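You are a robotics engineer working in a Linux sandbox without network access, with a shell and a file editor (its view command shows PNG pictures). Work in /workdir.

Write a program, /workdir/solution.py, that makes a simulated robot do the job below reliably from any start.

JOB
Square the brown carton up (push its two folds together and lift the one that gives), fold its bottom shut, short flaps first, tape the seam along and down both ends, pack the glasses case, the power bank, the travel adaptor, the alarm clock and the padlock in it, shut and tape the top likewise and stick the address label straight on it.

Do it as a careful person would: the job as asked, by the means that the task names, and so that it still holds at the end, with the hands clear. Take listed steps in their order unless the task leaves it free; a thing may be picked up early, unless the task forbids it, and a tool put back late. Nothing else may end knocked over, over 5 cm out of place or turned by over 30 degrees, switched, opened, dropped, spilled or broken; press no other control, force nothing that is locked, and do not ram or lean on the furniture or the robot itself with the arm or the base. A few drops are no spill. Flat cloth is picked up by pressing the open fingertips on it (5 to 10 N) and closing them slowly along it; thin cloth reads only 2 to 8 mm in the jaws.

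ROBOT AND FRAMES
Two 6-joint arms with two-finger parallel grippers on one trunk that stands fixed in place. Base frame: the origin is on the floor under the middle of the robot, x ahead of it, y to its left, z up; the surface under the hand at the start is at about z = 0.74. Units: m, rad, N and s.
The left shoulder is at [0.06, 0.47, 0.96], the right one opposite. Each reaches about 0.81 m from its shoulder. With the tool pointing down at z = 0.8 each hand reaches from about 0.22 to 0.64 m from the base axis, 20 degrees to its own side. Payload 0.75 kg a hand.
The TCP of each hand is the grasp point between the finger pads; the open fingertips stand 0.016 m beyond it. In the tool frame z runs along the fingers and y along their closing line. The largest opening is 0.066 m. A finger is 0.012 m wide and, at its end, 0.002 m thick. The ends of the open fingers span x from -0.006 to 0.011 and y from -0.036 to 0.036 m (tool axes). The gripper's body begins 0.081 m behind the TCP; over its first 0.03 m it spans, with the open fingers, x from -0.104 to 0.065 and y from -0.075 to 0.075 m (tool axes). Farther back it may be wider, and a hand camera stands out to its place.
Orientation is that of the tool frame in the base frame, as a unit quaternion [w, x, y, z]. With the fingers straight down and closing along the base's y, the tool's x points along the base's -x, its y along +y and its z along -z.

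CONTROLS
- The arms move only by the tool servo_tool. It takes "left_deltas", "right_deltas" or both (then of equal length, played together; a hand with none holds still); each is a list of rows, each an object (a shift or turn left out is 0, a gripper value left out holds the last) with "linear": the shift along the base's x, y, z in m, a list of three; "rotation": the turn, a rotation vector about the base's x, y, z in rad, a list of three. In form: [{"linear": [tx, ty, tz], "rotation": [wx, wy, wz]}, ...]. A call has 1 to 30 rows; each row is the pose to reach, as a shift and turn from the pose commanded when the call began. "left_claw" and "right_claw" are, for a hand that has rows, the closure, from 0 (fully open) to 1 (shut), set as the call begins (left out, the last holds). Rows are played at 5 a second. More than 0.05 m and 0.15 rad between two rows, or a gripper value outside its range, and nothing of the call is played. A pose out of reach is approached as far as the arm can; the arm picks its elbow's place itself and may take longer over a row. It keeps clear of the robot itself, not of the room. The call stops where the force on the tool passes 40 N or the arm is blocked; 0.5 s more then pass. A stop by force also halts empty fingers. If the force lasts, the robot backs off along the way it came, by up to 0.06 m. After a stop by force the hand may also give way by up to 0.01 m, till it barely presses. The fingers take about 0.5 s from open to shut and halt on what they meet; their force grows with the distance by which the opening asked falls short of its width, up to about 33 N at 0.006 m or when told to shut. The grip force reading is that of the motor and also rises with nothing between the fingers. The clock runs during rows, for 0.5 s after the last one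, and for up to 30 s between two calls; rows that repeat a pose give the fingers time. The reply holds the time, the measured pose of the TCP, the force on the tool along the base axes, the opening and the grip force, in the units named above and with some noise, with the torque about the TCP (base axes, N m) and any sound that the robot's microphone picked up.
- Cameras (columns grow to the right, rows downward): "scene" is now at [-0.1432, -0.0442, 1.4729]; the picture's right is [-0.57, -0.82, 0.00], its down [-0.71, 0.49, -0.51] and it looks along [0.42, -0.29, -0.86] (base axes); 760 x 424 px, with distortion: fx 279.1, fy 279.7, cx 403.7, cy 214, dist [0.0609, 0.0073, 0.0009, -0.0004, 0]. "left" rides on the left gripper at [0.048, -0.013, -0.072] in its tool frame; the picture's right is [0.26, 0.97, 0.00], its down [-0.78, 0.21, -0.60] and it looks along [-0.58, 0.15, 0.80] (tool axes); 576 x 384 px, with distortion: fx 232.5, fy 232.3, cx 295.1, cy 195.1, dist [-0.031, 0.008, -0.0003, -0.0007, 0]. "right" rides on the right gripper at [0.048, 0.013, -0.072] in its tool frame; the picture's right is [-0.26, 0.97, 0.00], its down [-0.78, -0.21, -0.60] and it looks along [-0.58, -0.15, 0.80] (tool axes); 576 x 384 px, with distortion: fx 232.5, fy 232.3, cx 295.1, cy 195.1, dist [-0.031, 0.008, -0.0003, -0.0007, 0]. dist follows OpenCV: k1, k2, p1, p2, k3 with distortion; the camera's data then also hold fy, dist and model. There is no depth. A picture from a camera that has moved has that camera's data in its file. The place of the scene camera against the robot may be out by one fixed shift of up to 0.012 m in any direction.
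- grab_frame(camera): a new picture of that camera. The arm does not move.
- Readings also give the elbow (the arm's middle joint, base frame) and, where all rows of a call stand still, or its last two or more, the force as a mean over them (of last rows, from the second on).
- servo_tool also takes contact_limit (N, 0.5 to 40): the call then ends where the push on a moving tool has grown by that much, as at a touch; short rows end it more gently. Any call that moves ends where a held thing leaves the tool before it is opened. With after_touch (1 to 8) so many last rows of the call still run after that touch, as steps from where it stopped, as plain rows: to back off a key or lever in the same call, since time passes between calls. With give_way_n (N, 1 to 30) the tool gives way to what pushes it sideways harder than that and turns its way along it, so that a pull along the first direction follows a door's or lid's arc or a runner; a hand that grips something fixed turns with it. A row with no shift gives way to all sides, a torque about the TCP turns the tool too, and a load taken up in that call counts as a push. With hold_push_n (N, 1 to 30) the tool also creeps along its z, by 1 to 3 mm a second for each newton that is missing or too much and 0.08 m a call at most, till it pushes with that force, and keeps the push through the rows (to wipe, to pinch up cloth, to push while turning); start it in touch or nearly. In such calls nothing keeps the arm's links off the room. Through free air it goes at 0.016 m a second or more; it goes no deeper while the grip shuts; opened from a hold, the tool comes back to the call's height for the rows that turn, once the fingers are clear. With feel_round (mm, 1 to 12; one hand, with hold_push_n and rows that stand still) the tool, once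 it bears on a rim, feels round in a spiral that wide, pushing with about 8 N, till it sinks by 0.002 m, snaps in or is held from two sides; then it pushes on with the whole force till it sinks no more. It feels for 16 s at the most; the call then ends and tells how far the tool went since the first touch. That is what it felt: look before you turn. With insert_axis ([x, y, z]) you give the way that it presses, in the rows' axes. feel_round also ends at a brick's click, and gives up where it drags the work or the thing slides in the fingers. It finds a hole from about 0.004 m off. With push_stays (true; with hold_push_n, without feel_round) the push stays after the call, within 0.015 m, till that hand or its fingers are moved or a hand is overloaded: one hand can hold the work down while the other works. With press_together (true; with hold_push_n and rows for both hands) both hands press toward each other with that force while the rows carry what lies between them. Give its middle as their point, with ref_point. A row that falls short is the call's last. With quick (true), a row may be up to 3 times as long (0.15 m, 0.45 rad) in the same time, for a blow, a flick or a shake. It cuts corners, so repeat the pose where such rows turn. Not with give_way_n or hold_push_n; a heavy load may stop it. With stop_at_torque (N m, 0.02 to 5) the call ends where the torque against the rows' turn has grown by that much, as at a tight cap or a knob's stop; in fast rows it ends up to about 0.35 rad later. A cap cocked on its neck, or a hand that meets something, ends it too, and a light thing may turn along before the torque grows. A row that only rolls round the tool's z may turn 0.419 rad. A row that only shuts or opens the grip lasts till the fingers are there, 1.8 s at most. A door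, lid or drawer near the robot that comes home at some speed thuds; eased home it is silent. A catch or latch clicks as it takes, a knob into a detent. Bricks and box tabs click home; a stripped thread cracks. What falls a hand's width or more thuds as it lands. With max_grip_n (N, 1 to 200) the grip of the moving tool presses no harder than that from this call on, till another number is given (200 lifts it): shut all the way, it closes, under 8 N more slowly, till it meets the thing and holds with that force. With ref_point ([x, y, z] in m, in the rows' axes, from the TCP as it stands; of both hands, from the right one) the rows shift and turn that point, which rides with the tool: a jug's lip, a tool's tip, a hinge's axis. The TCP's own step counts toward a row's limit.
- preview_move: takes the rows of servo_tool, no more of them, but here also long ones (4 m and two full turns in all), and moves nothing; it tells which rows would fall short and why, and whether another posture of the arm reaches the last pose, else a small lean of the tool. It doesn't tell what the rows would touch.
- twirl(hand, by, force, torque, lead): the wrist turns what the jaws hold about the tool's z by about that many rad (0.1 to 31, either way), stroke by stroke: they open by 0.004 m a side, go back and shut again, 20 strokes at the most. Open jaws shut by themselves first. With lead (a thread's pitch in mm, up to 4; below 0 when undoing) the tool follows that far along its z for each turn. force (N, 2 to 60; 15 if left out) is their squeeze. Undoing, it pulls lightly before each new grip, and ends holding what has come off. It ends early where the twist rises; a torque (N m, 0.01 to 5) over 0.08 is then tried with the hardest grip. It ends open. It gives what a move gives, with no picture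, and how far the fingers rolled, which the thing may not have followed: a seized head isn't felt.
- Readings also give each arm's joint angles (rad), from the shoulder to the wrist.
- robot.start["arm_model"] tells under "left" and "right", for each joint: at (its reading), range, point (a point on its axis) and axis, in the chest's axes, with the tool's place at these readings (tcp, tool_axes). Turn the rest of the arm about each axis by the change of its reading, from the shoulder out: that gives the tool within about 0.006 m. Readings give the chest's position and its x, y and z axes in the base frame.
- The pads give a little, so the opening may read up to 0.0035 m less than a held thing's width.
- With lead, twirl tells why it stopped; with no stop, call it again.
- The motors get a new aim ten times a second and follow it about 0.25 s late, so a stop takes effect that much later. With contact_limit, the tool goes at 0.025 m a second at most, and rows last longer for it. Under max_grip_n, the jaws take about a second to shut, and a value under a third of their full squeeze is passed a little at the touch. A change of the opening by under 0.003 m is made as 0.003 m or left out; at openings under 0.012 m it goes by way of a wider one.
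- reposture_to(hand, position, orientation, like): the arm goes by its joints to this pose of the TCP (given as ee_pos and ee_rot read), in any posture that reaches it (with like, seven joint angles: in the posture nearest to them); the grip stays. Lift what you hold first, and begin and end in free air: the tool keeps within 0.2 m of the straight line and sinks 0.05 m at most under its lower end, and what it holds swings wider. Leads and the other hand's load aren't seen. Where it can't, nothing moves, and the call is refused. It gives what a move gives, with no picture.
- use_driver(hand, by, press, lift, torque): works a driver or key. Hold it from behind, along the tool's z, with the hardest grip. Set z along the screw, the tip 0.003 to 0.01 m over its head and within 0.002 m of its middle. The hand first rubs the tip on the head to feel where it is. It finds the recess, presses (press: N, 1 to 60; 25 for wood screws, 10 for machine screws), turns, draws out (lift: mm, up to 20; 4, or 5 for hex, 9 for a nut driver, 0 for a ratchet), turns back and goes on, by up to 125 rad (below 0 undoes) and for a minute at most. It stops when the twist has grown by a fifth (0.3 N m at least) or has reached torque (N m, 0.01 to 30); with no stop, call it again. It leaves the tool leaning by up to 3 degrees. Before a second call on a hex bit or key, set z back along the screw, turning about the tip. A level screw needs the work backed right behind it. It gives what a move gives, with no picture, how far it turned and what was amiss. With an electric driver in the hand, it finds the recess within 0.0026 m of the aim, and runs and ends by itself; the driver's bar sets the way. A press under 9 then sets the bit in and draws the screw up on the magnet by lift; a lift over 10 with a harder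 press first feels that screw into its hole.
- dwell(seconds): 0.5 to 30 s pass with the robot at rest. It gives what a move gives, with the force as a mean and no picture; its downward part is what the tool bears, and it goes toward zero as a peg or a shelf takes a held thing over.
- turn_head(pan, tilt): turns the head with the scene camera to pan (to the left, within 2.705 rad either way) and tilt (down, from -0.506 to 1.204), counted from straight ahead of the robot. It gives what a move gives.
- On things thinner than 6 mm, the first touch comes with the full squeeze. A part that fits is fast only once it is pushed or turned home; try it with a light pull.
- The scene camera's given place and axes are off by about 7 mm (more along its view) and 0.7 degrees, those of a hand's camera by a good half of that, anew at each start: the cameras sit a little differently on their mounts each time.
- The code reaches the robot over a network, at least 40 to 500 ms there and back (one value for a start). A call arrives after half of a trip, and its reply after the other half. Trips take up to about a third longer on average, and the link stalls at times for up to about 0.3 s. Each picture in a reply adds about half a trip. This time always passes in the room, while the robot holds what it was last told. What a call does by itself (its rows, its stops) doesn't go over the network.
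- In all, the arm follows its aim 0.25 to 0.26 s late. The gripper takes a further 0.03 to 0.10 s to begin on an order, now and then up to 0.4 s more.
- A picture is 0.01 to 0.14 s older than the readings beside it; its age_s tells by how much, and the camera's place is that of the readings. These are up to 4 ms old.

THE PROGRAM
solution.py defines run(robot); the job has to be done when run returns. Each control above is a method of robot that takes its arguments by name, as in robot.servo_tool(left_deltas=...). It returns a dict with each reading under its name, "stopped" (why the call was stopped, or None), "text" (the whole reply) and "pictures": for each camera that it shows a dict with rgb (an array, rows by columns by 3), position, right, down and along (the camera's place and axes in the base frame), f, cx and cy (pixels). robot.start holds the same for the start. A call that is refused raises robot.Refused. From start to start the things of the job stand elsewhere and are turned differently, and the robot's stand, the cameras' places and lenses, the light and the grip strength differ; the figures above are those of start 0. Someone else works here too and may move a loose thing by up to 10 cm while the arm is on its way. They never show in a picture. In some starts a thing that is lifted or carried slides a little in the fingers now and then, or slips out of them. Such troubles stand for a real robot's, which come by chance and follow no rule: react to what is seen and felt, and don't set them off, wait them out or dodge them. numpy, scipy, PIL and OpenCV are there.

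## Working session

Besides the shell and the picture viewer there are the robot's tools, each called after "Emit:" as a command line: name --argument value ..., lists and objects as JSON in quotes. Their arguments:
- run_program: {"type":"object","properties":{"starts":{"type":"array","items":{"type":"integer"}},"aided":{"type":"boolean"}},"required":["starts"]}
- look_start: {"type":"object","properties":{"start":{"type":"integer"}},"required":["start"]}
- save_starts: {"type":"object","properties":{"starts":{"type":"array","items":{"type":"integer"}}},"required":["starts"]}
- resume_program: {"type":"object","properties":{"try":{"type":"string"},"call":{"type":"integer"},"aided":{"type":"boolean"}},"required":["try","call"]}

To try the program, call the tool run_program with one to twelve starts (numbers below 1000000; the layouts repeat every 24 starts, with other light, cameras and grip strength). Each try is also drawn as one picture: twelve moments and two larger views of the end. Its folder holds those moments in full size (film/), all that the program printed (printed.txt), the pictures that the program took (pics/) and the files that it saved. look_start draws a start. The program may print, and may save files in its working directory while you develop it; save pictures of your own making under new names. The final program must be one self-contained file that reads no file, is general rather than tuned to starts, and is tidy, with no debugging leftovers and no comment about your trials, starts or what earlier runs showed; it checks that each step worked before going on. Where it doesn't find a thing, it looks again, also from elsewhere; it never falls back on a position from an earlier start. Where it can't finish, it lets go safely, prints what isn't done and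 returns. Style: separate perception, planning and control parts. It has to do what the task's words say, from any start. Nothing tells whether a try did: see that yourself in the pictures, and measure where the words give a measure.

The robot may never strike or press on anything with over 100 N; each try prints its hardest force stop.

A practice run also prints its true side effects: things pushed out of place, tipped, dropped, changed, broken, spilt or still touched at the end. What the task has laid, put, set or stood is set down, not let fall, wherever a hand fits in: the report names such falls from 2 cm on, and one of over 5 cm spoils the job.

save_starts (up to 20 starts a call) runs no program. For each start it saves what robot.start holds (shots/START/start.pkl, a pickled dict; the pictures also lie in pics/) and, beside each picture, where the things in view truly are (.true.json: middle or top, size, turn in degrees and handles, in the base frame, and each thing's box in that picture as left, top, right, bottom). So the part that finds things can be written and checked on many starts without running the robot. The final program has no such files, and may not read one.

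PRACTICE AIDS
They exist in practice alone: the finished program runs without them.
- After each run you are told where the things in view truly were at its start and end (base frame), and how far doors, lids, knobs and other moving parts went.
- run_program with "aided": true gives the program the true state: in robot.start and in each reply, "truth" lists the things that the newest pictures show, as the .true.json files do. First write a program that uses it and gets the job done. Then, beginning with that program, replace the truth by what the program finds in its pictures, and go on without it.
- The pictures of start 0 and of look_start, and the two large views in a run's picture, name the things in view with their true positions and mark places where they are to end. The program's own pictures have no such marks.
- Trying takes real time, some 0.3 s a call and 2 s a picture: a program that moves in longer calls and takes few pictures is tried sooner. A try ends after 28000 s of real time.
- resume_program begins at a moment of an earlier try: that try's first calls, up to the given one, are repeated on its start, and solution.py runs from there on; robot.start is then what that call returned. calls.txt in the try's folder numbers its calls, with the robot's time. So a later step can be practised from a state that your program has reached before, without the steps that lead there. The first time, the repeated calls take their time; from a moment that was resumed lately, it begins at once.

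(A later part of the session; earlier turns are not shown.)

```bash
cd /workdir; wc -l src/*.py; ls runs | tail -12; cat dev/build; cat src/50_control.py
```

```text
    25 src/00_head.py
   138 src/10_geometry.py
   136 src/20_arm.py
    98 src/25_things.py
   276 src/30_camera.py
    61 src/32_calibration.py
   172 src/34_finding.py
    91 src/40_route.py
   225 src/42_motions.py
   208 src/44_sites.py
   137 src/46_moving_items.py
   226 src/50_control.py
   120 src/55_bench.py
   226 src/60_job.py
   149 src/62_erecting.py
   141 src/64_shutting.py
   144 src/66_taping.py
    78 src/68_packing.py
    63 src/70_labelling.py
    31 src/90_run.py
  2745 total
113_start8
114_start6
115_start1
115_start2
115_start3
115_start4
115_start5
115_start6
115_start7
115_start8
116_start1
117_start1
#!/bin/bash
# dev/build : the final program ; dev/build dev : the dev script
cd /workdir
if [ "$1" = dev ]; then printf "import sys; sys.path.insert(0,'/workdir/dev')\nfrom core import *\ndef run(robot): whole(robot${2:+,$2})\n" > solution.py
else python3 - <<'P'
import glob
open('solution.py','w').write('\n\n\n'.join(open(f).read().strip('\n') for f in sorted(glob.glob('src/*.py')))+'\n')
P
fi
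# ======================================================================== control

ROW_TIME = 0.2
FORCE_STEP = 2.5                       # most that a push changes from row to row
AWAY = vec(-0.9, -0.8, 2.15, 0, 1.45, 0)


class Stopped(Trouble):
    """A move ended early: the arm met something, or what it held left the fingers."""


class Arm:
    """One arm's state. Poses and postures here are true ones, not readings."""

    def __init__(self, side):
        self.side = side
        self.offsets = np.zeros(6)     # true joint angles minus their readings
        self.mount = np.zeros(6)       # turn and shift of the hand camera on its mount
        self.push, self.pushing = ZERO, ZERO       # the force wanted, and how far it is built up
        self.push_point = FINGERTIP
        self.load = None               # mass, and its place in the tool frame
        self.held = np.zeros((0, 4))   # balls that fill what the hand holds
        self.taken = None              # the name of that thing, its frame on the table and the pose of the grasp
        self.direction = np.zeros(6)   # the way that each joint last moved

    def read(self, reply):
        self.reading = np.delete(reply[self.side + '_joint angles'], 2)
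        self.read_position = vec(*reply[self.side + '_ee_pos'])
        self.opening = reply[self.side + '_opening']

    @property
    def pose(self):
        p, R = forward(self.side, self.reading + self.offsets)
        return p + self.read_position - forward(self.side, self.reading)[0], R

    @property
    def aim(self):
        return forward(self.side, self.posture)

    @property
    def balls(self):
        return np.r_[hand_balls(self.opening), self.held]

    def command_for(self, q):
        """The joint command at which the soft joints settle on q, with the load and the push."""
        weight = own_weight(self.side, q)
        p, R = forward(self.side, q)
        loads = [(p + R @ self.push_point, self.pushing, 6)]
        if self.load:
            loads.append((p + R @ self.load[1], 9.81 * self.load[0] * Z, 6))
        friction = 0.00085 * vec(2, 5 + 1.3 * abs(weight[1]), 3 + 1.3 * abs(weight[2]), 3, 3, 3)
        return q - self.offsets - SAG * weight + GIVE * joint_torques(self.side, q, loads) + friction * self.direction

    def step_to(self, q):
        """Advance by one row; gives the posture to command."""
        self.direction = np.clip(self.direction + (q - self.posture) / 0.003, -1, 1)
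        change = self.push - self.pushing
        self.pushing = self.pushing + change * min(1, FORCE_STEP / (norm(change) + 1e-9))
        self.posture = q
        return self.command_for(q)

    def recalibrate(self, offsets, mount):
        self.posture = self.posture + offsets - self.offsets
        self.offsets, self.mount = offsets, mount

    def empty(self):
        self.held, self.taken, self.load, self.push_point = self.held[:0], None, None, FINGERTIP

    def settle(self):
        """Take the present place for the aim, as after a stop."""
        self.push, self.pushing, self.direction = ZERO, ZERO, np.zeros(6)
        self.posture = self.reading + self.offsets
        self.commanded = self.command_for(self.posture)


class Rig:
    """Moves the two arms and takes pictures."""

    def __init__(self, robot):
        self.robot = robot
        self.arms = {side: Arm(side) for side in SIDES}
        self.left, self.right = self.arms['left'], self.arms['right']
        self.blocks = {'table': Block(BASE, (0, 2), (-2, 2), (0, TABLE_Z))}
        self.scene_error = np.zeros(6)
        self.sounds = []
        for arm in self.arms.values():
            arm.read(robot.start)
            arm.settle()

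    def call(self, control, **arguments):
        try:
            reply = getattr(self.robot, control)(**arguments)
        except self.robot.Refused as refusal:
            raise Trouble(f'{control} was refused: {refusal}') from refusal
        if 'left_ee_pos' in reply:
            for arm in self.arms.values():
                arm.read(reply)
        for line in reply['text'].splitlines():
            if line.startswith('heard:'):
                self.sounds += line[len('heard:'):].replace(',', ' ').split()
        return reply

    def heard(self, sound):
        """How often this was heard since the last time of asking for it."""
        count = self.sounds.count(sound)
        self.sounds = [other for other in self.sounds if other != sound]
        return count

    def look(self, camera='scene'):
        picture = self.call('grab_frame', camera=camera)['pictures'][camera]
        if camera == 'scene':
            return View(picture).correct(self.scene_error)
        arm = self.arms[camera]
        return View(picture, arm).correct(arm.mount, arm.offsets)

    def wait(self, seconds):
        self.call('dwell', seconds=seconds)

    def reposture(self, side, q):
        """Go by the joints; this also makes the commanded pose known exactly."""
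        arm = self.arms[side]
        p, R = forward(side, arm.command_for(q))
        x, y, z, w = Rotation.from_matrix(R).as_quat()
        reply = self.call('reposture_to', hand=side, position=p.tolist(), orientation=[w, x, y, z],
                          like=np.insert(arm.command_for(q), 2, 0).tolist())
        arm.posture, arm.commanded = q, arm.command_for(q)
        if reply['stopped']:
            arm.settle()
            raise Stopped(reply['stopped'])

    def play(self, paths, claws=None, **options):
        """Play one posture a row for each side in paths, and more rows while a push builds up."""
        arms = [self.arms[side] for side in paths]
        ramp = max(norm(arm.push - arm.pushing) for arm in arms) / FORCE_STEP
        rows = [np.array([arm.commanded for arm in arms])]
        for i in range(max(int(np.ceil(ramp - 1e-6)), *map(len, paths.values()))):
            row = np.array([arm.step_to(path[min(i, len(path) - 1)]) for arm, path in zip(arms, paths.values())])
            length = max(separation(forward(side, a), forward(side, b), 0.045, 0.135) for side, a, b in zip(paths, rows[-1], row))
            rows += list(np.linspace(rows[-1], row, int(max(length, np.abs(row - rows[-1]).max() / 0.25)) + 2)[1:])
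        for first in range(1, len(rows), 30):
            arguments = {side + '_claw': float(closure) for side, closure in (claws or {}).items()}
            for arm, postures in zip(arms, np.swapaxes(rows[first:first + 30], 0, 1)):
                p0, R0 = forward(arm.side, arm.commanded)
                arguments[arm.side + '_deltas'] = [{'linear': (p - p0).tolist(), 'rotation': rotvec_of(R @ R0.T).tolist()}
                                                   for p, R in zip(*forward(arm.side, postures))]
                arm.commanded = postures[-1]
            reply = self.call('servo_tool', **arguments, **options)
            if reply['stopped'] or 'out of reach' in reply['text']:
                for arm in arms:
                    arm.settle()
                raise Stopped(reply['stopped'] or 'an arm fell short')

    def move(self, speed=0.15, turn_speed=0.55, claws=None, contact_limit=None, **goals):
        """Straight moves of one hand or both together, each through a pose or a list of poses."""
        ways = {side: [self.arms[side].aim] + (goal if isinstance(goal, list) else [goal])
                for side, goal in goals.items()}
        legs = max(map(len, ways.values())) - 1
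        ways = {side: way + way[-1:] * (legs + 1 - len(way)) for side, way in ways.items()}
        times = np.cumsum([0] + [1e-4 + max(separation(*way[i:i + 2], speed, turn_speed) for way in ways.values())
                                 for i in range(legs)])
        rows = np.linspace(0, times[-1], int(times[-1] / ROW_TIME) + 2)[1:]
        progress = np.minimum(np.interp(rows, times, np.arange(legs + 1)), legs - 1e-9)
        paths = {}
        for side, way in ways.items():
            poses = [between(way[int(s)], way[int(s) + 1], [s % 1])[0] for s in progress]
            start = self.arms[side].posture
            path = steadied(np.r_[[start], follow(inverse(side, *stacked(poses)), start)])
            if joint_room(path[1:]) < -0.4 or largest_step(path) > 2:
                raise Trouble(f'the {side} arm cannot follow a move')
            paths[side] = path[1:]
        self.play(paths, claws, **({'contact_limit': contact_limit} if contact_limit else {}))

    def hold(self, rows=1, claws=None, sides=SIDES, **options):
        """Stand still for some rows, while a push changes or the jaws move."""
        self.play({side: [self.arms[side].posture] * rows for side in sides}, claws, **options)

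    def grip(self, side, closure, rows=4, **options):
        self.hold(rows, {side: closure}, [side], **options)

    def press(self, rows=1, claws=None, **pushes):
        """Stand still while the hands come to push with these forces."""
        for side, push in pushes.items():
            self.arms[side].push = push
        self.hold(rows, claws, list(pushes))

    def back_off(self, side):
        """Draw the fingers back and up, as far as the arm allows."""
        p, R = self.arms[side].aim
        for way in (0.04 * Z - 0.04 * R[:, 2], 0.02 * Z - 0.03 * R[:, 2], 0.04 * Z):
            if slack(follow(inverse(side, *stacked(filled_in([(p, R), (p + way, R)]))), self.arms[side].posture)) > -0.1:
                return self.move(0.08, **{side: (p + way, R)})

    def reaches(self, side, poses):
        return best_postures(side, *stacked(filled_in(poses)))[0] > 0.05

    def gap(self, side, ignore=()):
        """A function from postures to their clearance in the room as it is now."""
        other = self.arms[SIDES[side == 'left']]
        blocks = ROBOT_BODY + [block for name, block in self.blocks.items() if name not in ignore]
        balls = arm_balls(other.side, other.posture, other.balls)
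        return lambda q: clearance(side, q, self.arms[side].balls, blocks, balls)

    def travel(self, side, goal, then=(), claw=None, pace=1.0, margin=0.025):
        """Go round everything to a posture, or to a pose in the posture that suits the poses after it."""
        arm = self.arms[side]
        if isinstance(goal, tuple):
            room, path = best_postures(side, *stacked(filled_in([goal, *then])), arm.posture)
            if room < -0.15:
                raise Trouble(f'the {side} arm does not reach')
            goal = path[0]
        if clearance(side, goal, arm.balls, [block for name, block in self.blocks.items() if name != 'carton']) < -0.008:
            raise Trouble(f'there is no room for the {side} hand')
        route = plan_route(side, arm.posture, goal, self.gap(side), margin)
        rows = []
        for a, b in zip(route, route[1:]):
            p, R = forward(side, a + np.linspace(0, 1, 41)[:, None] * (b - a))
            steps = np.maximum(norm(np.diff(p, axis=0), axis=1) / 0.04,
                               norm(rotvec_of(R[1:] @ R[:-1].transpose(0, 2, 1)), axis=1) / 0.12)
            steps = np.cumsum(np.r_[0, np.maximum(steps, np.abs(b - a).max() / 40 / 0.2) / pace + 1e-6])
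            marks = np.linspace(0, steps[-1], int(steps[-1]) + 2)[1:]
            rows += [a + f * (b - a) for f in np.interp(marks, steps, np.linspace(0, 1, 41))] + [b]
        self.play({side: rows[:-1]}, None if claw is None else {side: claw})
        if np.abs(arm.reading + arm.offsets - goal).max() > 0.4:
            self.reposture(side, goal)
```

```bash
cd /workdir; cat src/55_bench.py src/60_job.py
```

```text
# ======================================================================== what is known of the bench

class Bench:
    """Keeps track of the table and the things on it from pictures, and tells the rig what is in its way."""

    def __init__(self, rig):
        self.rig = rig
        self.tints = {}                # how each camera renders the table top
        self.table = None
        self.overview = None           # the scene camera's latest picture
        self.places = {}               # the frames of the carton, the gun, the label and the items on the table

    def look(self, camera='scene'):
        view = self.rig.look(camera)
        if camera not in self.tints:
            self.tints[camera] = table_colour([view])
        view.table_colour = self.tints[camera]
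        if camera == 'scene':
            self.overview = view
        return view

    def note(self, name, frame, solids=None):
        """Record where a thing is; None if it has left the table. The carton's size comes from its solids."""
        if name == 'carton':
            corners = frame.local(np.concatenate(solids))
            blocks = {name: Block(frame, *np.c_[corners.min(0), corners.max(0)])}
        else:
            shape = {'gun': gun_blocks, 'label': lambda f: {'feeder': feeder_block(f)}}
            blocks = shape.get(name, lambda f: {name: item_block(name, f)})(frame or BASE)
        self.places[name] = frame
        self.rig.blocks.update(blocks)
        if frame is None:
            for key in blocks:
                del self.rig.blocks[key]

    def blocks(self, *without):
        return ROBOT_BODY + [block for name, block in self.rig.blocks.items() if name not in ('table', *without)]

    def fixed_blocks(self):
        return self.blocks('carton', *ITEMS)

    def loose_blocks(self, without):
        return [block for name, block in self.rig.blocks.items() if name in ITEMS and name != without]

    def area(self, near=None, reach=0.14):
        """The part of the table that is searched: all in front of the card, or what lies round a frame."""
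        whole = vec(self.table[0] + 0.005, 0.78, self.table[2] + 0.01, self.table[3] - 0.005)
        if near is None:
            return whole
        return np.clip(vec(near.x - reach, near.x + reach, near.y - reach, near.y + reach), whole[[0, 0, 2, 2]], whole[[1, 1, 3, 3]])

    def find(self, name, view, near=None):
        if name == 'carton':
            return find_flat_carton(view, self.table)
        if name == 'gun':
            return find_gun(view, self.area(near, 0.3))
        if name == 'label':
            return find_label(view, LABEL_Z, self.area(near, 0.2))
        cover = [block for key, block in self.rig.blocks.items() if key in ('feeder', 'card') and view.side is None]
        return find_item(view, name, self.area(near, 0.11 + ITEMS[name].length / 2), cover)

    def refind(self, name, view):
        """Look for a thing, first round its last place. That was seen from closer by, so it stands if it is near."""
        last = self.places[name]
        frame = self.find(name, view, last) or self.find(name, view)
        return last if frame and last and name in ITEMS and frame.gap(last)[0] < 0.025 else frame

    def in_view(self, *blocks):
        """Which of SPOTS the scene camera sees, past the robot, the feeder, the carton and these blocks."""
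        view, blocks = self.overview, [self.rig.blocks['feeder'], self.rig.blocks['carton'], *blocks]
        points = SPOTS * (1, 1, 0) + (TABLE_Z + 0.015) * Z + 0.025 * np.array([X, -X, Y, -Y])[:, None]
        return (in_sight(view.position, points, blocks) & ~view.shows(is_dark, points)).all(0)

    def survey(self, view):
        """Note everything in a picture of the bench as it is set out; gives the names of what it does not show."""
        for name in ('carton', 'gun', 'label', *ITEMS):
            frame = self.find(name, view)
            if frame:
                self.note(name, frame, lying_carton(frame, 2))
            if frame and name == 'label':
                self.rig.blocks['card'] = find_card(view, self.table, frame) or self.rig.blocks['card']
        return [name for name in ('carton', 'gun', 'label', *ITEMS) if name not in self.places]

    def calibrate(self, scene, hands):
        """Correct the arms and cameras by these pictures; whether the result agrees with them."""
        for side, views in hands.items():
            self.tints[side] = table_colour(views)
            for view in views:
                view.table_colour = self.tints[side]
        things = {name: (self.places[name], item_solid(name)[None], ITEM_LOOKS[name][0], is_dark) for name in ITEMS}
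        things['label'] = self.places['label'], label_solid(LABEL_Z)[None], either(is_white, is_green), is_purple
        things['carton'] = self.places['carton'], np.array(lying_carton(BASE, 2)), is_board, is_dark
        calibration = Calibration(scene, hands, self.table, things)
        if calibration.solve() < 0.65:
            return False
        self.table, self.rig.scene_error = calibration.values['table'], calibration.values['scene']
        for side in hands:
            self.rig.arms[side].recalibrate(calibration.values[side, 'offsets'], calibration.values[side, 'mount'])
        return True

    def fit_carton(self, shape, guesses, spread):
        """Fit shape(frame, *rest) from each guess (x, y, yaw, *rest), note the best fit and give its rest."""
        def solids(values):
            return shape(Frame(*values[:3]), *values[3:])

        def best_of(starts):
            fits = [fit([view], solids, start, spread, is_board, (16, 10, 6, 3, 2)) for start in starts]
            return max(fits, key=lambda result: coverage(view, solids(result[0])) + 200 * result[1])

        view = self.look()
        values, share = best_of(guesses)
        if share < 0.5:
            likeliest = sorted(guesses, key=lambda guess: -coverage(view, solids(guess)))[:4]
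            values, share = best_of([values] + [slid_onto_board(view, solids, guess) for guess in likeliest])
        if share < 0.25:
            raise Trouble('the carton is not to be made out')
        self.note('carton', Frame(*values[:3]), solids(values))
        return values[3:]


# ======================================================================== the job: getting ready, moving things

class Preparation:
    """The first steps: look round, calibrate, and make room for the carton."""

    def __init__(self, robot):
        self.rig = Rig(robot)
        self.bench = Bench(self.rig)
        self.plan = {}                 # for each stage of the work, the stage and its site

    @property
    def carton(self):
        return self.bench.places['carton']

    def attempt(self, step, *arguments, tries=4):
        """Do a step; after trouble, let go and do it again. Every step begins by looking at how things stand."""
        for tries_left in reversed(range(tries)):
            try:
                return step(*arguments)
            except Exception as trouble:
                print(f'{step.__name__}: {trouble}')
                self.let_go()
                if not tries_left:
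                    raise

    def repeat(self, step, *arguments):
        """Attempt a step that moves an item, for as long as it finds one to move."""
        if all(self.attempt(step, *arguments) for _ in range(4 * len(ITEMS))):
            raise Trouble('the items do not get to their places')

    def let_go(self):
        """Stop pushing, put back what the hands hold and take them clear."""
        rig = self.rig
        for _ in range(4):
            with suppress(Trouble):
                rig.press(left=ZERO, right=ZERO)
                for side in SIDES:
                    self.free_hand(side)
                self.withdraw()
                for side in SIDES:
                    rig.reposture(side, AWAY)
                return
        raise Trouble('the hands do not get clear')

    def free_hand(self, side):
        arm = self.rig.arms[side]
        if arm.opening < 0.008:
            arm.empty()
        if arm.taken:
            self.set_down(side, *arm.taken)
        else:
            self.rig.grip(side, max(0.8 - arm.opening / MAX_OPENING, 0), max_grip_n=200)
            self.rig.back_off(side)

    def give_up(self):
        """Lower what could not be put back until it rests on something, and let go of it there."""
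        rig = self.rig
        for side, arm in rig.arms.items():
            if arm.taken:
                with suppress(Trouble):
                    rig.move(0.03, contact_limit=12, **{side: shifted(arm.aim, (arm.taken[2][0] - arm.aim[0]) * Z)})
                arm.empty()
                with suppress(Trouble):
                    self.free_hand(side)

    def withdraw(self, *sides):
        """Take the hands out of the scene camera's view."""
        for side in sides or SIDES:
            self.rig.travel(side, AWAY, claw=0)

    def look_round(self):
        rig, bench = self.rig, self.bench
        rig.blocks.update(unknown=Block(BASE, (0, 2), (-2, 2), (0, 0.84)), card=Block(BASE, (0.66, 2), (-2, 2), (0, 1.02)))
        for side, arm in rig.arms.items():
            rig.reposture(side, arm.posture - vec(0, 0.08, 0, 0, 0, 0))
        self.withdraw()
        for pan, tilt in ((-0.25, 0.85), (0.1, 0.95), (-0.6, 0.9), (-0.25, 0.85)):
            rig.call('turn_head', pan=pan, tilt=tilt)
            view = bench.look()
            if bench.table is None:
                bench.table = find_table(view)
            missing = bench.survey(view)
            if not missing and pan == -0.25:
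                del rig.blocks['unknown']
                return
        raise Trouble('not found: ' + ', '.join(missing))

    def calibrate(self):
        rig, bench = self.rig, self.bench
        scene = bench.look()
        bench.survey(scene)
        items = np.mean([bench.places[name].at(0, 0, TABLE_Z) for name in ITEMS], 0)
        targets = {'left': (items + self.carton.at(0, 0.1, TABLE_Z)) / 2, 'right': self.carton.at(0, 0, TABLE_Z)}
        rig.blocks['unknown'] = Block(BASE, (0, 2), (-2, 2), (0, 0.82))
        hands = {side: [] for side in SIDES}
        for side in SIDES:
            for posture in calibration_postures(rig.look(side), targets[side], bench.blocks()):
                rig.travel(side, posture)
                hands[side].append(rig.look(side))
            self.withdraw(side)
        del rig.blocks['unknown']
        if not bench.calibrate(scene, hands):
            raise Trouble('the cameras do not agree')
        bench.survey(bench.look())
        self.plan = plan_sites(bench.table, bench.fixed_blocks(), self.carton, bench.places['label'])

    def relocate(self, *names):
        """Look for things with the arms out of the way."""
        self.withdraw()
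        view = self.bench.look()
        for name in names:
            frame = self.bench.refind(name, view)
            if frame is None:
                raise Trouble(f'the {name} is not to be seen')
            self.bench.note(name, frame)

    def take(self, side, name, hold):
        """Look at an item from close by, grasp it and lift it a little."""
        rig, bench, arm = self.rig, self.bench, self.rig.arms[side]
        frame, width = bench.places[name], ITEMS[name].width
        symmetry = 360 / len(holds(name, True))
        rig.travel(side, frame.pose(grasping(*hold, 0.07)), [frame.pose(grasping(*hold))], claw=0)
        for look in range(4):
            seen = bench.find(name, bench.look(side), frame)
            if seen is None:
                raise Trouble(f'the {name} is not under the hand')
            seen = Frame(seen.x, seen.y, frame.yaw + wrap(seen.yaw - frame.yaw, symmetry))
            bench.note(name, seen)
            (distance, angle), frame = frame.gap(seen), seen
            if distance > 0.03 or angle > 35:
                raise Trouble(f'the {name} is not where it was')
            if look and distance < 0.005 and angle < 6:
                break
            rig.move(**{side: frame.pose(grasping(*hold, 0.05))}, claws={side: max(1 - (width + 0.016) / MAX_OPENING, 0)})
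        grasp = frame.pose(grasping(*hold))
        rig.move(0.05, **{side: [frame.pose(grasping(*hold, 0.04)), grasp]})
        rig.grip(side, 1, 5, max_grip_n=200)
        if not width - 0.018 < arm.opening < MAX_OPENING - 0.003:
            raise Trouble(f'the fingers missed the {name}')
        block = item_block(name, frame)
        points = frame.world(np.array([(w, 0, TABLE_Z + 0.025) for w in block.centre[0] + vec(-1, 0, 1) * (block.half[0] - 0.02)]))
        arm.held = np.c_[(points - grasp[0]) @ grasp[1], np.full(3, 0.025)]
        arm.taken = name, frame, grasp
        bench.note(name, None)
        rig.move(0.08, **{side: shifted(grasp, 0.055 * Z)})

    def release(self, side):
        arm = self.rig.arms[side]
        if arm.opening < 0.008:
            raise Trouble(f'the {arm.taken[0]} slipped out')
        self.rig.grip(side, max(1 - (arm.opening + 0.016) / MAX_OPENING, 0))
        arm.empty()

    def set_down(self, side, name, frame, grasp):
        """Put what a hand holds on the table."""
        self.rig.travel(side, shifted(grasp, 0.05 * Z), [grasp], margin=0.01)
        self.rig.move(0.06, **{side: grasp})
        self.release(side)
        self.bench.note(name, frame)
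        self.rig.move(0.1, **{side: shifted(grasp, 0.06 * unit(Z - grasp[1][:, 2]))})

    def carry(self, name, wanted, by_stages=True):
        """Bring an item to one of the spots that are wanted, or at least to the other hand; whether there was a way."""
        bench = self.bench
        move = plan_move(name, bench.places[name], wanted, bench.in_view(), bench.table, bench.blocks(*ITEMS),
                         bench.loose_blocks(name), by_stages)
        if move:
            self.withdraw(SIDES[move.side == 'left'])
            self.take(move.side, name, move.hold)
            self.set_down(move.side, name, move.spot, move.spot.pose(grasping(*move.hold)))
        return bool(move)

    def drag(self, name):
        """Drag an item that cannot be grasped to where it can, with the fingertips on it; whether there was a way."""
        rig, bench = self.rig, self.bench
        plan = plan_drag(name, bench.places[name], bench.table, bench.blocks(*ITEMS), bench.loose_blocks(name))
        if plan:
            side, (above, start, end) = plan
            rig.travel(side, above, [start, end], claw=1, margin=0.015)
            rig.move(0.04, **{side: start})
            rig.press(**{side: -6 * Z})
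            rig.arms[side].push = 2 * unit(end[0] - start[0]) - 6 * Z
            rig.move(0.04, **{side: end})
            rig.press(**{side: ZERO})
            rig.move(0.08, **{side: shifted(end, 0.05 * Z)})
        return bool(plan)

    def for_packing(self, name, spots, carton):
        """Which spots let the right hand take an item for packing while the carton stands open in this frame."""
        blocks = self.bench.blocks('carton', name) + [open_carton_block(carton)]
        return rate_holds('right', name, holds(name, True), spots, self.bench.table, blocks) > 0.7

    def flat_slide(self):
        return plan_flat_slide(self.carton, self.plan['square'][1], self.bench.table, self.bench.fixed_blocks())

    def make_room(self):
        """Move the items that lie where the carton or the arms will pass."""
        swept = [stage.swept(site) for stage, site in self.plan.values()]
        swept += [np.c_[frame.world(FLAT_PRINT), np.full(len(FLAT_PRINT), 0.01)]
                  for frames, _ in self.flat_slide() for frame in frames]
        self.repeat(self.clear_next, np.concatenate(swept + [gun_stage().swept(self.bench.places['gun'])]))

    def clear_next(self, swept):
        """Move the easiest of the items that lie in the way, or that the carton would cut off; whether there was one."""
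        self.relocate(*ITEMS)
        places, later = self.bench.places, self.bench.fixed_blocks() + [open_carton_block(self.plan['pack'][1])]
        in_the_way = [name for name in ITEMS if not out_of_the_way(name, places[name].numbers[None], swept)[0]
                      or ease_of_taking(name, places[name], later, []) < 0.2]
        if in_the_way and not (any(self.put_aside(name, swept) for name in self.easiest_first(in_the_way))
                               or any(map(self.drag, in_the_way))):
            raise Trouble('there is no way to move the ' + ', '.join(in_the_way))
        return bool(in_the_way)

    def put_aside(self, name, swept):
        """Carry an item out of the way, if possible to where it can be packed from; whether there was a way."""
        by_left = rate_holds('left', name, plain_holds(name), SPOTS, self.bench.table, self.bench.blocks(name)) > 0.7
        wanted = np.maximum(3.0 * by_left, 4.0 * self.for_packing(name, SPOTS, self.plan['pack'][1]))
        wanted *= self.bench.in_view(open_carton_block(self.plan['pack'][1]))
        return self.carry(name, wanted * out_of_the_way(name, SPOTS, swept + (0, 0, 0, 0.01)))

    def easiest_first(self, names):
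        """Among items that are as easy to take, those on the left come first, since the others are handed across."""
        places, fixed = self.bench.places, self.bench.blocks(*ITEMS)
        return sorted(names, key=lambda name: -places[name].y - ease_of_taking(name, places[name], fixed, self.bench.loose_blocks(name)))
```

```bash
cd /workdir; cat src/00_head.py src/10_geometry.py src/20_arm.py src/25_things.py src/40_route.py
```

```text
"""Erect, pack, tape and label a carton with two arms.

Parts, in order: geometry, arm model, perception, planning, control, the job's steps.
Lengths are in m, forces in N; angles are in degrees, except joint angles and rotation vectors (rad).
"""
from collections import namedtuple
from contextlib import suppress
from functools import partial
from itertools import product

import cv2
import numpy as np
from scipy.ndimage import minimum_filter
from scipy.sparse.csgraph import dijkstra
from scipy.spatial import ConvexHull, KDTree
from scipy.spatial.transform import Rotation

SIDES = ('left', 'right')
TABLE_Z = 0.74


class Trouble(Exception):
    """A step did not go as it should."""


# ======================================================================== geometry

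X, Y, Z = np.eye(3)
ZERO = np.zeros(3)
rad, deg = np.radians, np.degrees
norm = np.linalg.norm


def vec(*values):
    return np.array(values, float)


def unit(v):
    return v / norm(v)


def sin(angle):
    return np.sin(rad(angle))


def cos(angle):
    return np.cos(rad(angle))


def wrap(angle, period=360):
    return (angle + period / 2) % period - period / 2


def heading(v):
    return deg(np.arctan2(v[1], v[0]))


def spin(rotvec):
    return Rotation.from_rotvec(rotvec).as_matrix()


def turn(axis, angle):
    return spin(axis * rad(angle))


def rotvec_of(R):
    return Rotation.from_matrix(R).as_rotvec()


def tool(head, pitch, roll=0):
    """Tool axes from the fingers' heading and pitch below level; at roll 0 the jaws close level."""
    return turn(Z, head) @ turn(Y, 90 + pitch) @ turn(Z, roll)


def shifted(pose, by):
    return pose[0] + by, pose[1]


def separation(a, b, length, angle):
    """How far two poses lie apart, counted in this length or this angle (rad), whichever gives more."""
    return max(norm(b[0] - a[0]) / length, norm(rotvec_of(b[1] @ a[1].T)) / angle)


def between(a, b, fractions):
    """Poses at these fractions of the straight way from a to b."""
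    turns = spin(np.outer(fractions, rotvec_of(b[1] @ a[1].T)))
    return [(a[0] + f * (b[0] - a[0]), T @ a[1]) for f, T in zip(fractions, turns)]


class Frame:
    """A level frame on the table: W is its first axis, U the one to the left of W."""

    def __init__(self, x, y, yaw):
        self.x, self.y, self.yaw = float(x), float(y), float(yaw)
        self.R = turn(Z, yaw)
        self.W, self.U = self.R[:, 0], self.R[:, 1]
        self.origin, self.numbers = vec(x, y, 0), vec(x, y, yaw)

    def at(self, w, u, z):
        return self.origin + self.R @ vec(w, u, z)

    def world(self, points):
        return self.origin + points @ self.R.T

    def local(self, points):
        return (points - self.origin) @ self.R

    def moved(self, w=0.0, u=0.0, yaw=0.0):
        return Frame(*self.at(w, u, 0)[:2], self.yaw + yaw)

    def pose(self, local):
        """A pose given in this frame, in the base frame."""
        return self.world(local[0]), self.R @ local[1]

    def relative(self, pose):
        """A pose given in the base frame, in this frame."""
        return self.local(pose[0]), self.R.T @ pose[1]

    def poses(self, local):
        return [self.pose(pose) for pose in local]

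    def gap(self, other):
        """Distance and turn to another frame."""
        return norm(self.origin - other.origin), abs(wrap(self.yaw - other.yaw))

    def __repr__(self):
        return f'({self.x:.4f}, {self.y:.4f}, {self.yaw:.1f})'


BASE = Frame(0, 0, 0)


class Block:
    """An upright box that stands in the arms' way."""

    def __init__(self, frame, w, u, z):
        low, high = np.array([w, u, z], float).T
        self.frame, self.centre, self.half = frame, (low + high) / 2, (high - low) / 2

    @property
    def corners(self):
        return self.frame.world(brick(*np.c_[self.centre - self.half, self.centre + self.half]))

    def distance(self, points):
        d = np.abs(self.frame.local(points) - self.centre) - self.half
        return norm(np.maximum(d, 0), axis=-1) + np.minimum(d.max(-1), 0)


def brick(x, y, z, rounding=0.0):
    """Corner points of a box between these limits, with its edges rounded."""
    low, high = np.array([x, y, z], float).T
    signs = np.array(list(product((-1, 1), repeat=3)))
    corners = (low + high) / 2 + signs * ((high - low) / 2 - rounding)
    if not rounding:
        return corners
    bulge = np.array([unit(vec(*d)) for d in product((0, 1), repeat=3) if any(d)])
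    return (corners[:, None] + rounding * signs[:, None] * bulge).reshape(-1, 3)


def drum(x, y, radius, z):
    return np.array([(x + radius * cos(a), y + radius * sin(a), end) for a in range(0, 360, 15) for end in z])


# ======================================================================== arm model

SHOULDER = {'left': vec(0.06, 0.47, 0.96), 'right': vec(0.06, -0.47, 0.96)}
JOINT_SIGN = {'left': vec(-1, 1, 1, -1, 1, -1), 'right': vec(1, 1, 1, 1, 1, 1)}
JOINT_LOW = vec(-3.0543, -1.8151, 0.0349, -3.0543, -1.8326, -3.0543)
JOINT_HIGH = vec(3.0543, 1.2217, 3.1067, 3.0543, 2.1991, 3.0543)
ELBOW_BENT = 0.72                      # a straighter elbow misreads forces
UPPER_ARM, FOREARM, HAND = vec(0.0596, 0, 0.3), 0.3, 0.1997
FINGERTIP = vec(0.0037, 0, 0.016)
MAX_OPENING = 0.066
SAG = vec(0.011, 0.003, 0.0026, 0.013, 0.013, 0.03)          # rad per N m of the arm's own weight
GIVE = vec(0.011, 0.0038, 0.0044, 0.013, 0.013, 0.096)       # rad per N m of any other load


def about(axis, angle):
    """Rotation matrices about the y (1) or z (2) axis for an array of angles."""
    R = np.zeros(np.shape(angle) + (3, 3))
    i, j = (axis + 1) % 3, (axis + 2) % 3
    R[..., axis, axis] = 1
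    R[..., i, i] = R[..., j, j] = np.cos(angle)
    R[..., j, i] = np.sin(angle)
    R[..., i, j] = -R[..., j, i]
    return R


def chain(side, q):
    """Elbow, wrist, TCP and the six links' axes; q may hold many postures."""
    q = q * JOINT_SIGN[side]
    axes = [about(2, q[..., 0])]
    for joint, axis in enumerate((1, 1, 2, 1, 2), 1):
        axes.append(axes[-1] @ about(axis, q[..., joint]))
    elbow = SHOULDER[side] + axes[1] @ UPPER_ARM
    wrist = elbow + axes[2][..., 2] * FOREARM
    return elbow, wrist, wrist + axes[5][..., 2] * HAND, axes


def forward(side, q):
    _, _, tcp, axes = chain(side, q)
    return tcp, axes[5]


def stacked(poses):
    return np.array([p for p, _ in poses]), np.array([R for _, R in poses])


def inverse(side, p, R):
    """Both wrist postures for poses of any shape, as (..., 2, 6); out of reach the elbow comes out straight."""
    w = p - R[..., 2] * HAND - SHOULDER[side]
    upper, crook = norm(UPPER_ARM), np.arctan2(UPPER_ARM[0], UPPER_ARM[2])
    bend = np.arccos(np.clip(((w * w).sum(-1) - upper ** 2 - FOREARM ** 2) / (2 * upper * FOREARM), -1, 1))
    waist = np.arctan2(w[..., 1], w[..., 0])
    lift = (np.arctan2(np.hypot(w[..., 0], w[..., 1]), w[..., 2]) - crook
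            - np.arctan2(FOREARM * np.sin(bend), upper + FOREARM * np.cos(bend)))
    M = (about(2, waist) @ about(1, lift + bend + crook)).swapaxes(-1, -2) @ R
    both = [np.stack([waist, lift, bend + crook, np.arctan2(s * M[..., 1, 2], s * M[..., 0, 2]),
                      s * np.arccos(np.clip(M[..., 2, 2], -1, 1)), np.arctan2(s * M[..., 2, 1], -s * M[..., 2, 0])], -1)
            for s in (1, -1)]
    return np.stack(both, -2) * JOINT_SIGN[side]


def follow(pairs, q):
    """From pairs of postures (..., steps, 2, 6), those that follow on q without a jump."""
    path = []
    for pair in np.moveaxis(pairs, -3, 0):
        first, second = pair[..., 0, :], pair[..., 1, :]
        q = np.where(np.abs(first - q).sum(-1, keepdims=True) < np.abs(second - q).sum(-1, keepdims=True), first, second)
        path.append(q)
    return np.stack(path, -2)


def steadied(path):
    """A run of postures with the stretches bridged in which the wrist is nearly straight and would whirl."""
    steps = np.arange(len(path))
    kept = (np.abs(path[:, 4]) > 0.08) | (steps == 0) | (steps == steps[-1])
    return np.transpose([np.interp(steps, steps[kept], joint[kept]) for joint in path.T])


def joint_room(path):
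    """How far runs of postures (..., steps, 6) keep from the joints' ends and from a straight elbow (rad)."""
    return np.minimum(np.minimum(path - JOINT_LOW, JOINT_HIGH - path).min(-1), path[..., 2] - ELBOW_BENT).min(-1)


def largest_step(path):
    return np.abs(np.diff(path, axis=-2)).max((-1, -2), initial=0)


def slack(path):
    """The joints' room, or less where the wrist has to whirl."""
    return np.minimum(joint_room(path), 1.6 - 2 * largest_step(path))


def joint_torques(side, q, loads):
    """Torques from loads given as (point, force, number of joints that bear it)."""
    elbow, wrist, _, axes = chain(side, q)
    directions = np.array([R[:, a] for R, a in zip(axes, (2, 1, 1, 2, 1, 2))]) * JOINT_SIGN[side][:, None]
    pivots = np.array([SHOULDER[side], SHOULDER[side], elbow, wrist, wrist, wrist])
    torques = np.zeros(6)
    for point, force, n in loads:
        torques[:n] += (np.cross(point - pivots[:n], force) * directions[:n]).sum(1)
    return torques


def own_weight(side, q):
    elbow, wrist, _, axes = chain(side, q)
    masses = ((0.8, 0.3 * SHOULDER[side] + 0.7 * elbow, 2), (0.32, 0.65 * elbow + 0.35 * wrist, 3),
              (0.41, 0.17 * elbow + 0.83 * wrist, 4), (0.115, wrist + axes[5][:, 2] * 0.047, 5),
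              (0.55, wrist + axes[5] @ vec(-0.012, 0, 0.1), 6))
    return joint_torques(side, q, [(point, -9.81 * mass * Z, n) for mass, point, n in masses])


def tip_at(point, R, tip=FINGERTIP):
    """The pose that puts the middle of the fingertips at a point."""
    return point - R @ tip, R


def hand_balls(opening=MAX_OPENING):
    """Balls (x, y, z, radius) in the tool frame that fill the gripper; the first eight are the fingers."""
    fingers = [(x, s * (opening / 2 + y), z, r) for x, y, z, r in
               ((0.004, 0.001, 0.011, 0.005), (0.003, 0.005, -0.004, 0.008),
                (0.002, 0.011, -0.024, 0.014), (0.0, 0.011, -0.05, 0.022)) for s in (1, -1)]
    rail = [(0, y, -0.093, 0.02) for y in (-0.058, -0.03, 0, 0.03, 0.058)]
    cameras = [(-0.082, 0, -0.105, 0.028), (-0.045, 0, -0.12, 0.02), (0.05, 0.01, -0.085, 0.017),
               (0.05, -0.01, -0.085, 0.017)]
    motors = [(0, 0, -0.13, 0.035), (0, 0, -0.165, 0.035), (0, 0, -0.2, 0.038)]
    return np.array(fingers + rail + cameras + motors)


def arm_balls(side, q, hand):
    """Centres (..., balls, 3) and radii of the balls that fill a whole arm."""
    elbow, wrist, tcp, axes = chain(side, q)
    links = [elbow + f * (wrist - elbow) for f in (0, 0.2, 0.4, 0.6, 0.8)]
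    links += [elbow + f * (SHOULDER[side] - elbow) for f in (0.2, 0.4)]
    centres = np.concatenate([tcp[..., None, :] + hand[:, :3] @ axes[5].swapaxes(-1, -2), np.stack(links, -2)], -2)
    return centres, np.r_[hand[:, 3], [0.04] * len(links)]


# ======================================================================== the things

BOARD = 0.0035
INNER_U, INNER_W = 0.25, 0.195                 # the carton's inside, along the seam and across it
HALF_U, HALF_W = (INNER_U + BOARD) / 2, (INNER_W + BOARD) / 2
HALF_HEIGHT, FLAP = 0.0485, 0.099
HIGH_TOP = 0.9363                              # the shut face while the carton stands on its open flaps
LOW_TOP = 0.8398                               # and while it stands on its shut bottom
FLOOR = TABLE_Z + 2 * BOARD
# places (u, depth under the top) that the tape has to cover, from the right end wall over the seam to the left one
SEAM = np.array([(-0.1285, 0.031), (-0.1285, 0.012)] + [(u, 0) for u in np.linspace(-0.116, 0.116, 12)]
                + [(0.1285, 0.012), (0.1285, 0.031)])

Item = namedtuple('Item', 'length width height rounding')
ITEMS = {'glasses case': Item(0.14, 0.052, 0.034, 0.008), 'power bank': Item(0.092, 0.048, 0.022, 0.005),
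         'travel adaptor': Item(0.048, 0.048, 0.038, 0.004), 'alarm clock': Item(0.056, 0.054, 0.025, 0.004),
         'padlock': Item(0.037, 0.038, 0.018, 0.002)}
SHACKLE = 0.027                                # how far it stands out of the padlock's body, along W

GUN_Z = 0.769                                  # the gun's middle plane while it lies on its side
GUN_MASS, GUN_CENTRE = 0.37, vec(0.03, 0, 0)
ROLLER, ROLLER_RADIUS = vec(0.143, -0.048, 0), 0.012
LABEL_Z, LABEL_LENGTH, LABEL_WIDTH = 0.815, 0.13, 0.092


def tube(shear, upper=(0, 0, 0, 0), lower=(0, 0, 0, 0)):
    """The carton's walls and flaps, with the tube's axis along z and the long walls along y.

    shear is the angle of the short walls (90 is square). The flaps' angles (0 is open, 90 shut, None left out)
    come in the order near, left, far, right.
    """
    across = INNER_W * vec(sin(shear), -cos(shear), 0)
    ring = np.array([-INNER_U * Y, INNER_U * Y, INNER_U * Y + 2 * across, 2 * across - INNER_U * Y]) / 2 - across / 2
    panels = []
    for wall in range(4):
        a, b = ring[wall], ring[(wall + 1) % 4]
        along, half = unit(b - a), norm(b - a) / 2
        out = np.cross(Z, along)
        middle, hinge = (a + b + BOARD * out) / 2, HALF_HEIGHT - BOARD * (wall % 2)
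        panels.append(middle + brick((-half, half), (-BOARD / 2, BOARD / 2), (-hinge, hinge)) @ [along, out, Z])
        for end, angle in ((Z, upper[wall]), (-Z, lower[wall])):
            if angle is not None:
                axes = [along, cos(angle) * out + sin(angle) * end, cos(angle) * end - sin(angle) * out]
                flap = brick((0.003 - half, half - 0.003), (-BOARD / 2, BOARD / 2), (0, FLAP))
                panels.append(middle + hinge * end + flap @ axes)
    return panels


def lying_carton(frame, shear):
    """The panels of the tube that lies on a long wall, whose middle is the frame's origin."""
    centre = vec(0, -INNER_W / 2 * cos(shear), TABLE_Z + BOARD + INNER_W / 2 * sin(shear))
    return [frame.world(centre + panel @ [Z, Y, -X]) for panel in tube(shear)]


def standing_carton(frame, top, upper=(0, 0, 0, 0), shear=90):
    """The panels of the carton that stands round the frame's origin, with its upper creases below this top."""
    lower = (0, 0, 0, 0) if top == HIGH_TOP else (90, None, 90, None)
    return [frame.world(panel + (top - BOARD / 2 - HALF_HEIGHT) * Z) for panel in tube(shear, upper, lower)]


def open_carton_block(frame):
    return Block(frame, (-0.105, 0.105), (-0.132, 0.132), (0, LOW_TOP + FLAP + 0.005))


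def item_solid(name):
    length, width, height, rounding = ITEMS[name]
    return brick((-length / 2, length / 2), (-width / 2, width / 2), (TABLE_Z, TABLE_Z + height), rounding)


def item_block(name, frame):
    length, width, height, _ = ITEMS[name]
    return Block(frame, (-length / 2, length / 2 + SHACKLE * (name == 'padlock')), (-width / 2, width / 2), (0, TABLE_Z + height))


def gun_solids():
    """The gun's handle and roll. Its x runs from handle to roll, its z along the roll's axis."""
    return [brick((-0.15, -0.025), (-0.028, -0.006), (-0.017, 0.017), 0.005), drum(0.04, 0.011, 0.055, (-0.024, 0.0245))]


def tape_solids():
    """The tape on the gun: the roll, the free span, and the turn round the roller."""
    span = np.array([(x, y + d, z) for x, y in ((0.0872, 0.035), (0.1323, -0.0534)) for d in (0, 0.001) for z in (-0.024, 0.024)])
    return [gun_solids()[1], span, drum(*ROLLER[:2], ROLLER_RADIUS, (-0.024, 0.024))]


def gun_blocks(frame):
    return {'gun': Block(frame, (-0.02, 0.157), (-0.062, 0.066), (0, 0.797)),
            'gun handle': Block(frame, (-0.152, 0), (-0.03, -0.004), (0, 0.788))}


def label_solid(z):
    return brick((-LABEL_LENGTH / 2, LABEL_LENGTH / 2), (-LABEL_WIDTH / 2, LABEL_WIDTH / 2), (z, z + 0.0005))


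def feeder_block(label):
    return Block(label, (-LABEL_LENGTH / 2, 0.08), (-0.06, 0.06), (0, LABEL_Z + 0.002))


# ======================================================================== planning

JOINT_REACH = vec(0.5, 0.5, 0.4, 0.15, 0.2, 0.1)      # about how far the hand goes per rad of each joint
ROBOT_BODY = [Block(BASE, (-0.5, 0.18), (-0.59, 0.59), (0, 0.835))] + [
    Block(Frame(0.06, y, 0), (-0.07, 0.06), (-0.06, 0.06), (0, 1.0)) for y in (0.47, -0.47)]


def clearance(side, q, hand, blocks, other=None):
    """Least distance of the arm from the blocks and from the other arm's balls, for each posture."""
    centres, radii = arm_balls(side, q, hand)
    gaps = np.min([block.distance(centres) for block in blocks], 0) - radii
    if other is not None:
        apart = norm(centres[..., None, :] - other[0], axis=-1) - other[1]
        gaps = np.minimum(gaps, apart.min(-1) - radii)
    return gaps.min(-1)


def filled_in(poses, step=0.03, angle=0.12):
    """The straight ways between poses, cut into short steps."""
    dense = [poses[0]]
    for a, b in zip(poses, poses[1:]):
        n = int(separation(a, b, step, angle)) + 1
        dense += between(a, b, np.arange(1, n + 1) / n)
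    return dense


def best_postures(side, p, R, now=None):
    """For motions given as poses (..., steps), the slack and the postures with the better of the two wrist postures."""
    pairs = inverse(side, p, R)
    paths = follow(pairs[..., None, :, :, :], pairs[..., 0, :, :])
    room = slack(paths)
    merit = room if now is None else np.minimum(room, 0.15) - 0.002 * np.abs(paths[..., 0, :] - now).sum(-1)
    first = merit[..., 0] > merit[..., 1]
    return np.where(first, room[..., 0], room[..., 1]), np.where(first[..., None, None], paths[..., 0, :, :], paths[..., 1, :, :])


def ways_out(side, q):
    """Postures with the hand drawn up or back from where it is in the posture q."""
    p, R = forward(side, q)
    steps = np.array([length * unit(up * Z - back * R[:, 2]) for up, back in ((1, 0), (1, 1), (0, 1)) for length in (0.04, 0.1)])
    return follow(inverse(side, (p + steps)[:, None], R), q)[:, 0]


def plan_route(side, start, goal, gap, margin):
    """Postures from start to goal whose joining lines keep gap(postures) above the margin."""
    ends = np.array([start, goal])
    gaps_at_ends = gap(ends)

    def free(q):
        away = norm((q[:, None] - ends) * JOINT_REACH, axis=-1)
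        return gap(q) > np.minimum(margin, (gaps_at_ends - 0.002 + 0.2 * away).min(1))

    def line_is_free(a, b):
        n = int(norm((b - a) * JOINT_REACH) / 0.012) + 2
        return free(a + np.linspace(0, 1, n)[:, None] * (b - a)).all()

    if line_is_free(start, goal):
        return ends
    random = np.random.default_rng(0)
    nodes, new, tested = ends, np.r_[ways_out(side, start), ways_out(side, goal)], {(0, 1): False}
    for spread in (0.12, 0.25, 0.4, 0.6, 0.9):
        along = np.clip(random.uniform(-0.4, 1.4, (90, 1)), 0, 1)
        noise = random.normal(size=(90, 6)) * vec(0.6, 1, 1, 0.7, 1, 0.5) - vec(0, 0.8, 0, 0, 0, 0)
        new = np.clip(np.r_[new, start + along * (goal - start) + spread * noise], JOINT_LOW + 0.1, JOINT_HIGH - 0.1)
        new = new[new[:, 2] > ELBOW_BENT]
        nodes, new = np.r_[nodes, new[free(new)]], new[:0]
        cost = norm((nodes[:, None] - nodes) * JOINT_REACH, axis=-1) + 0.05
        for (i, j), is_free in tested.items():
            if not is_free:
                cost[i, j] = cost[j, i] = np.inf
        for _ in range(250):
            length, previous = dijkstra(cost, indices=1, return_predecessors=True)
            if not np.isfinite(length[0]):
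                break
            route = [0]
            while route[-1] != 1:
                route.append(previous[route[-1]])
            for i, j in zip(route, route[1:]):
                edge = min(i, j), max(i, j)
                if edge not in tested:
                    tested[edge] = line_is_free(nodes[i], nodes[j])
                if not tested[edge]:
                    cost[i, j] = cost[j, i] = np.inf
                    break
            else:
                return nodes[route]
    if margin > 0.005:
        return plan_route(side, start, goal, gap, margin / 3)
    raise Trouble(f'the {side} arm finds no free way')
```

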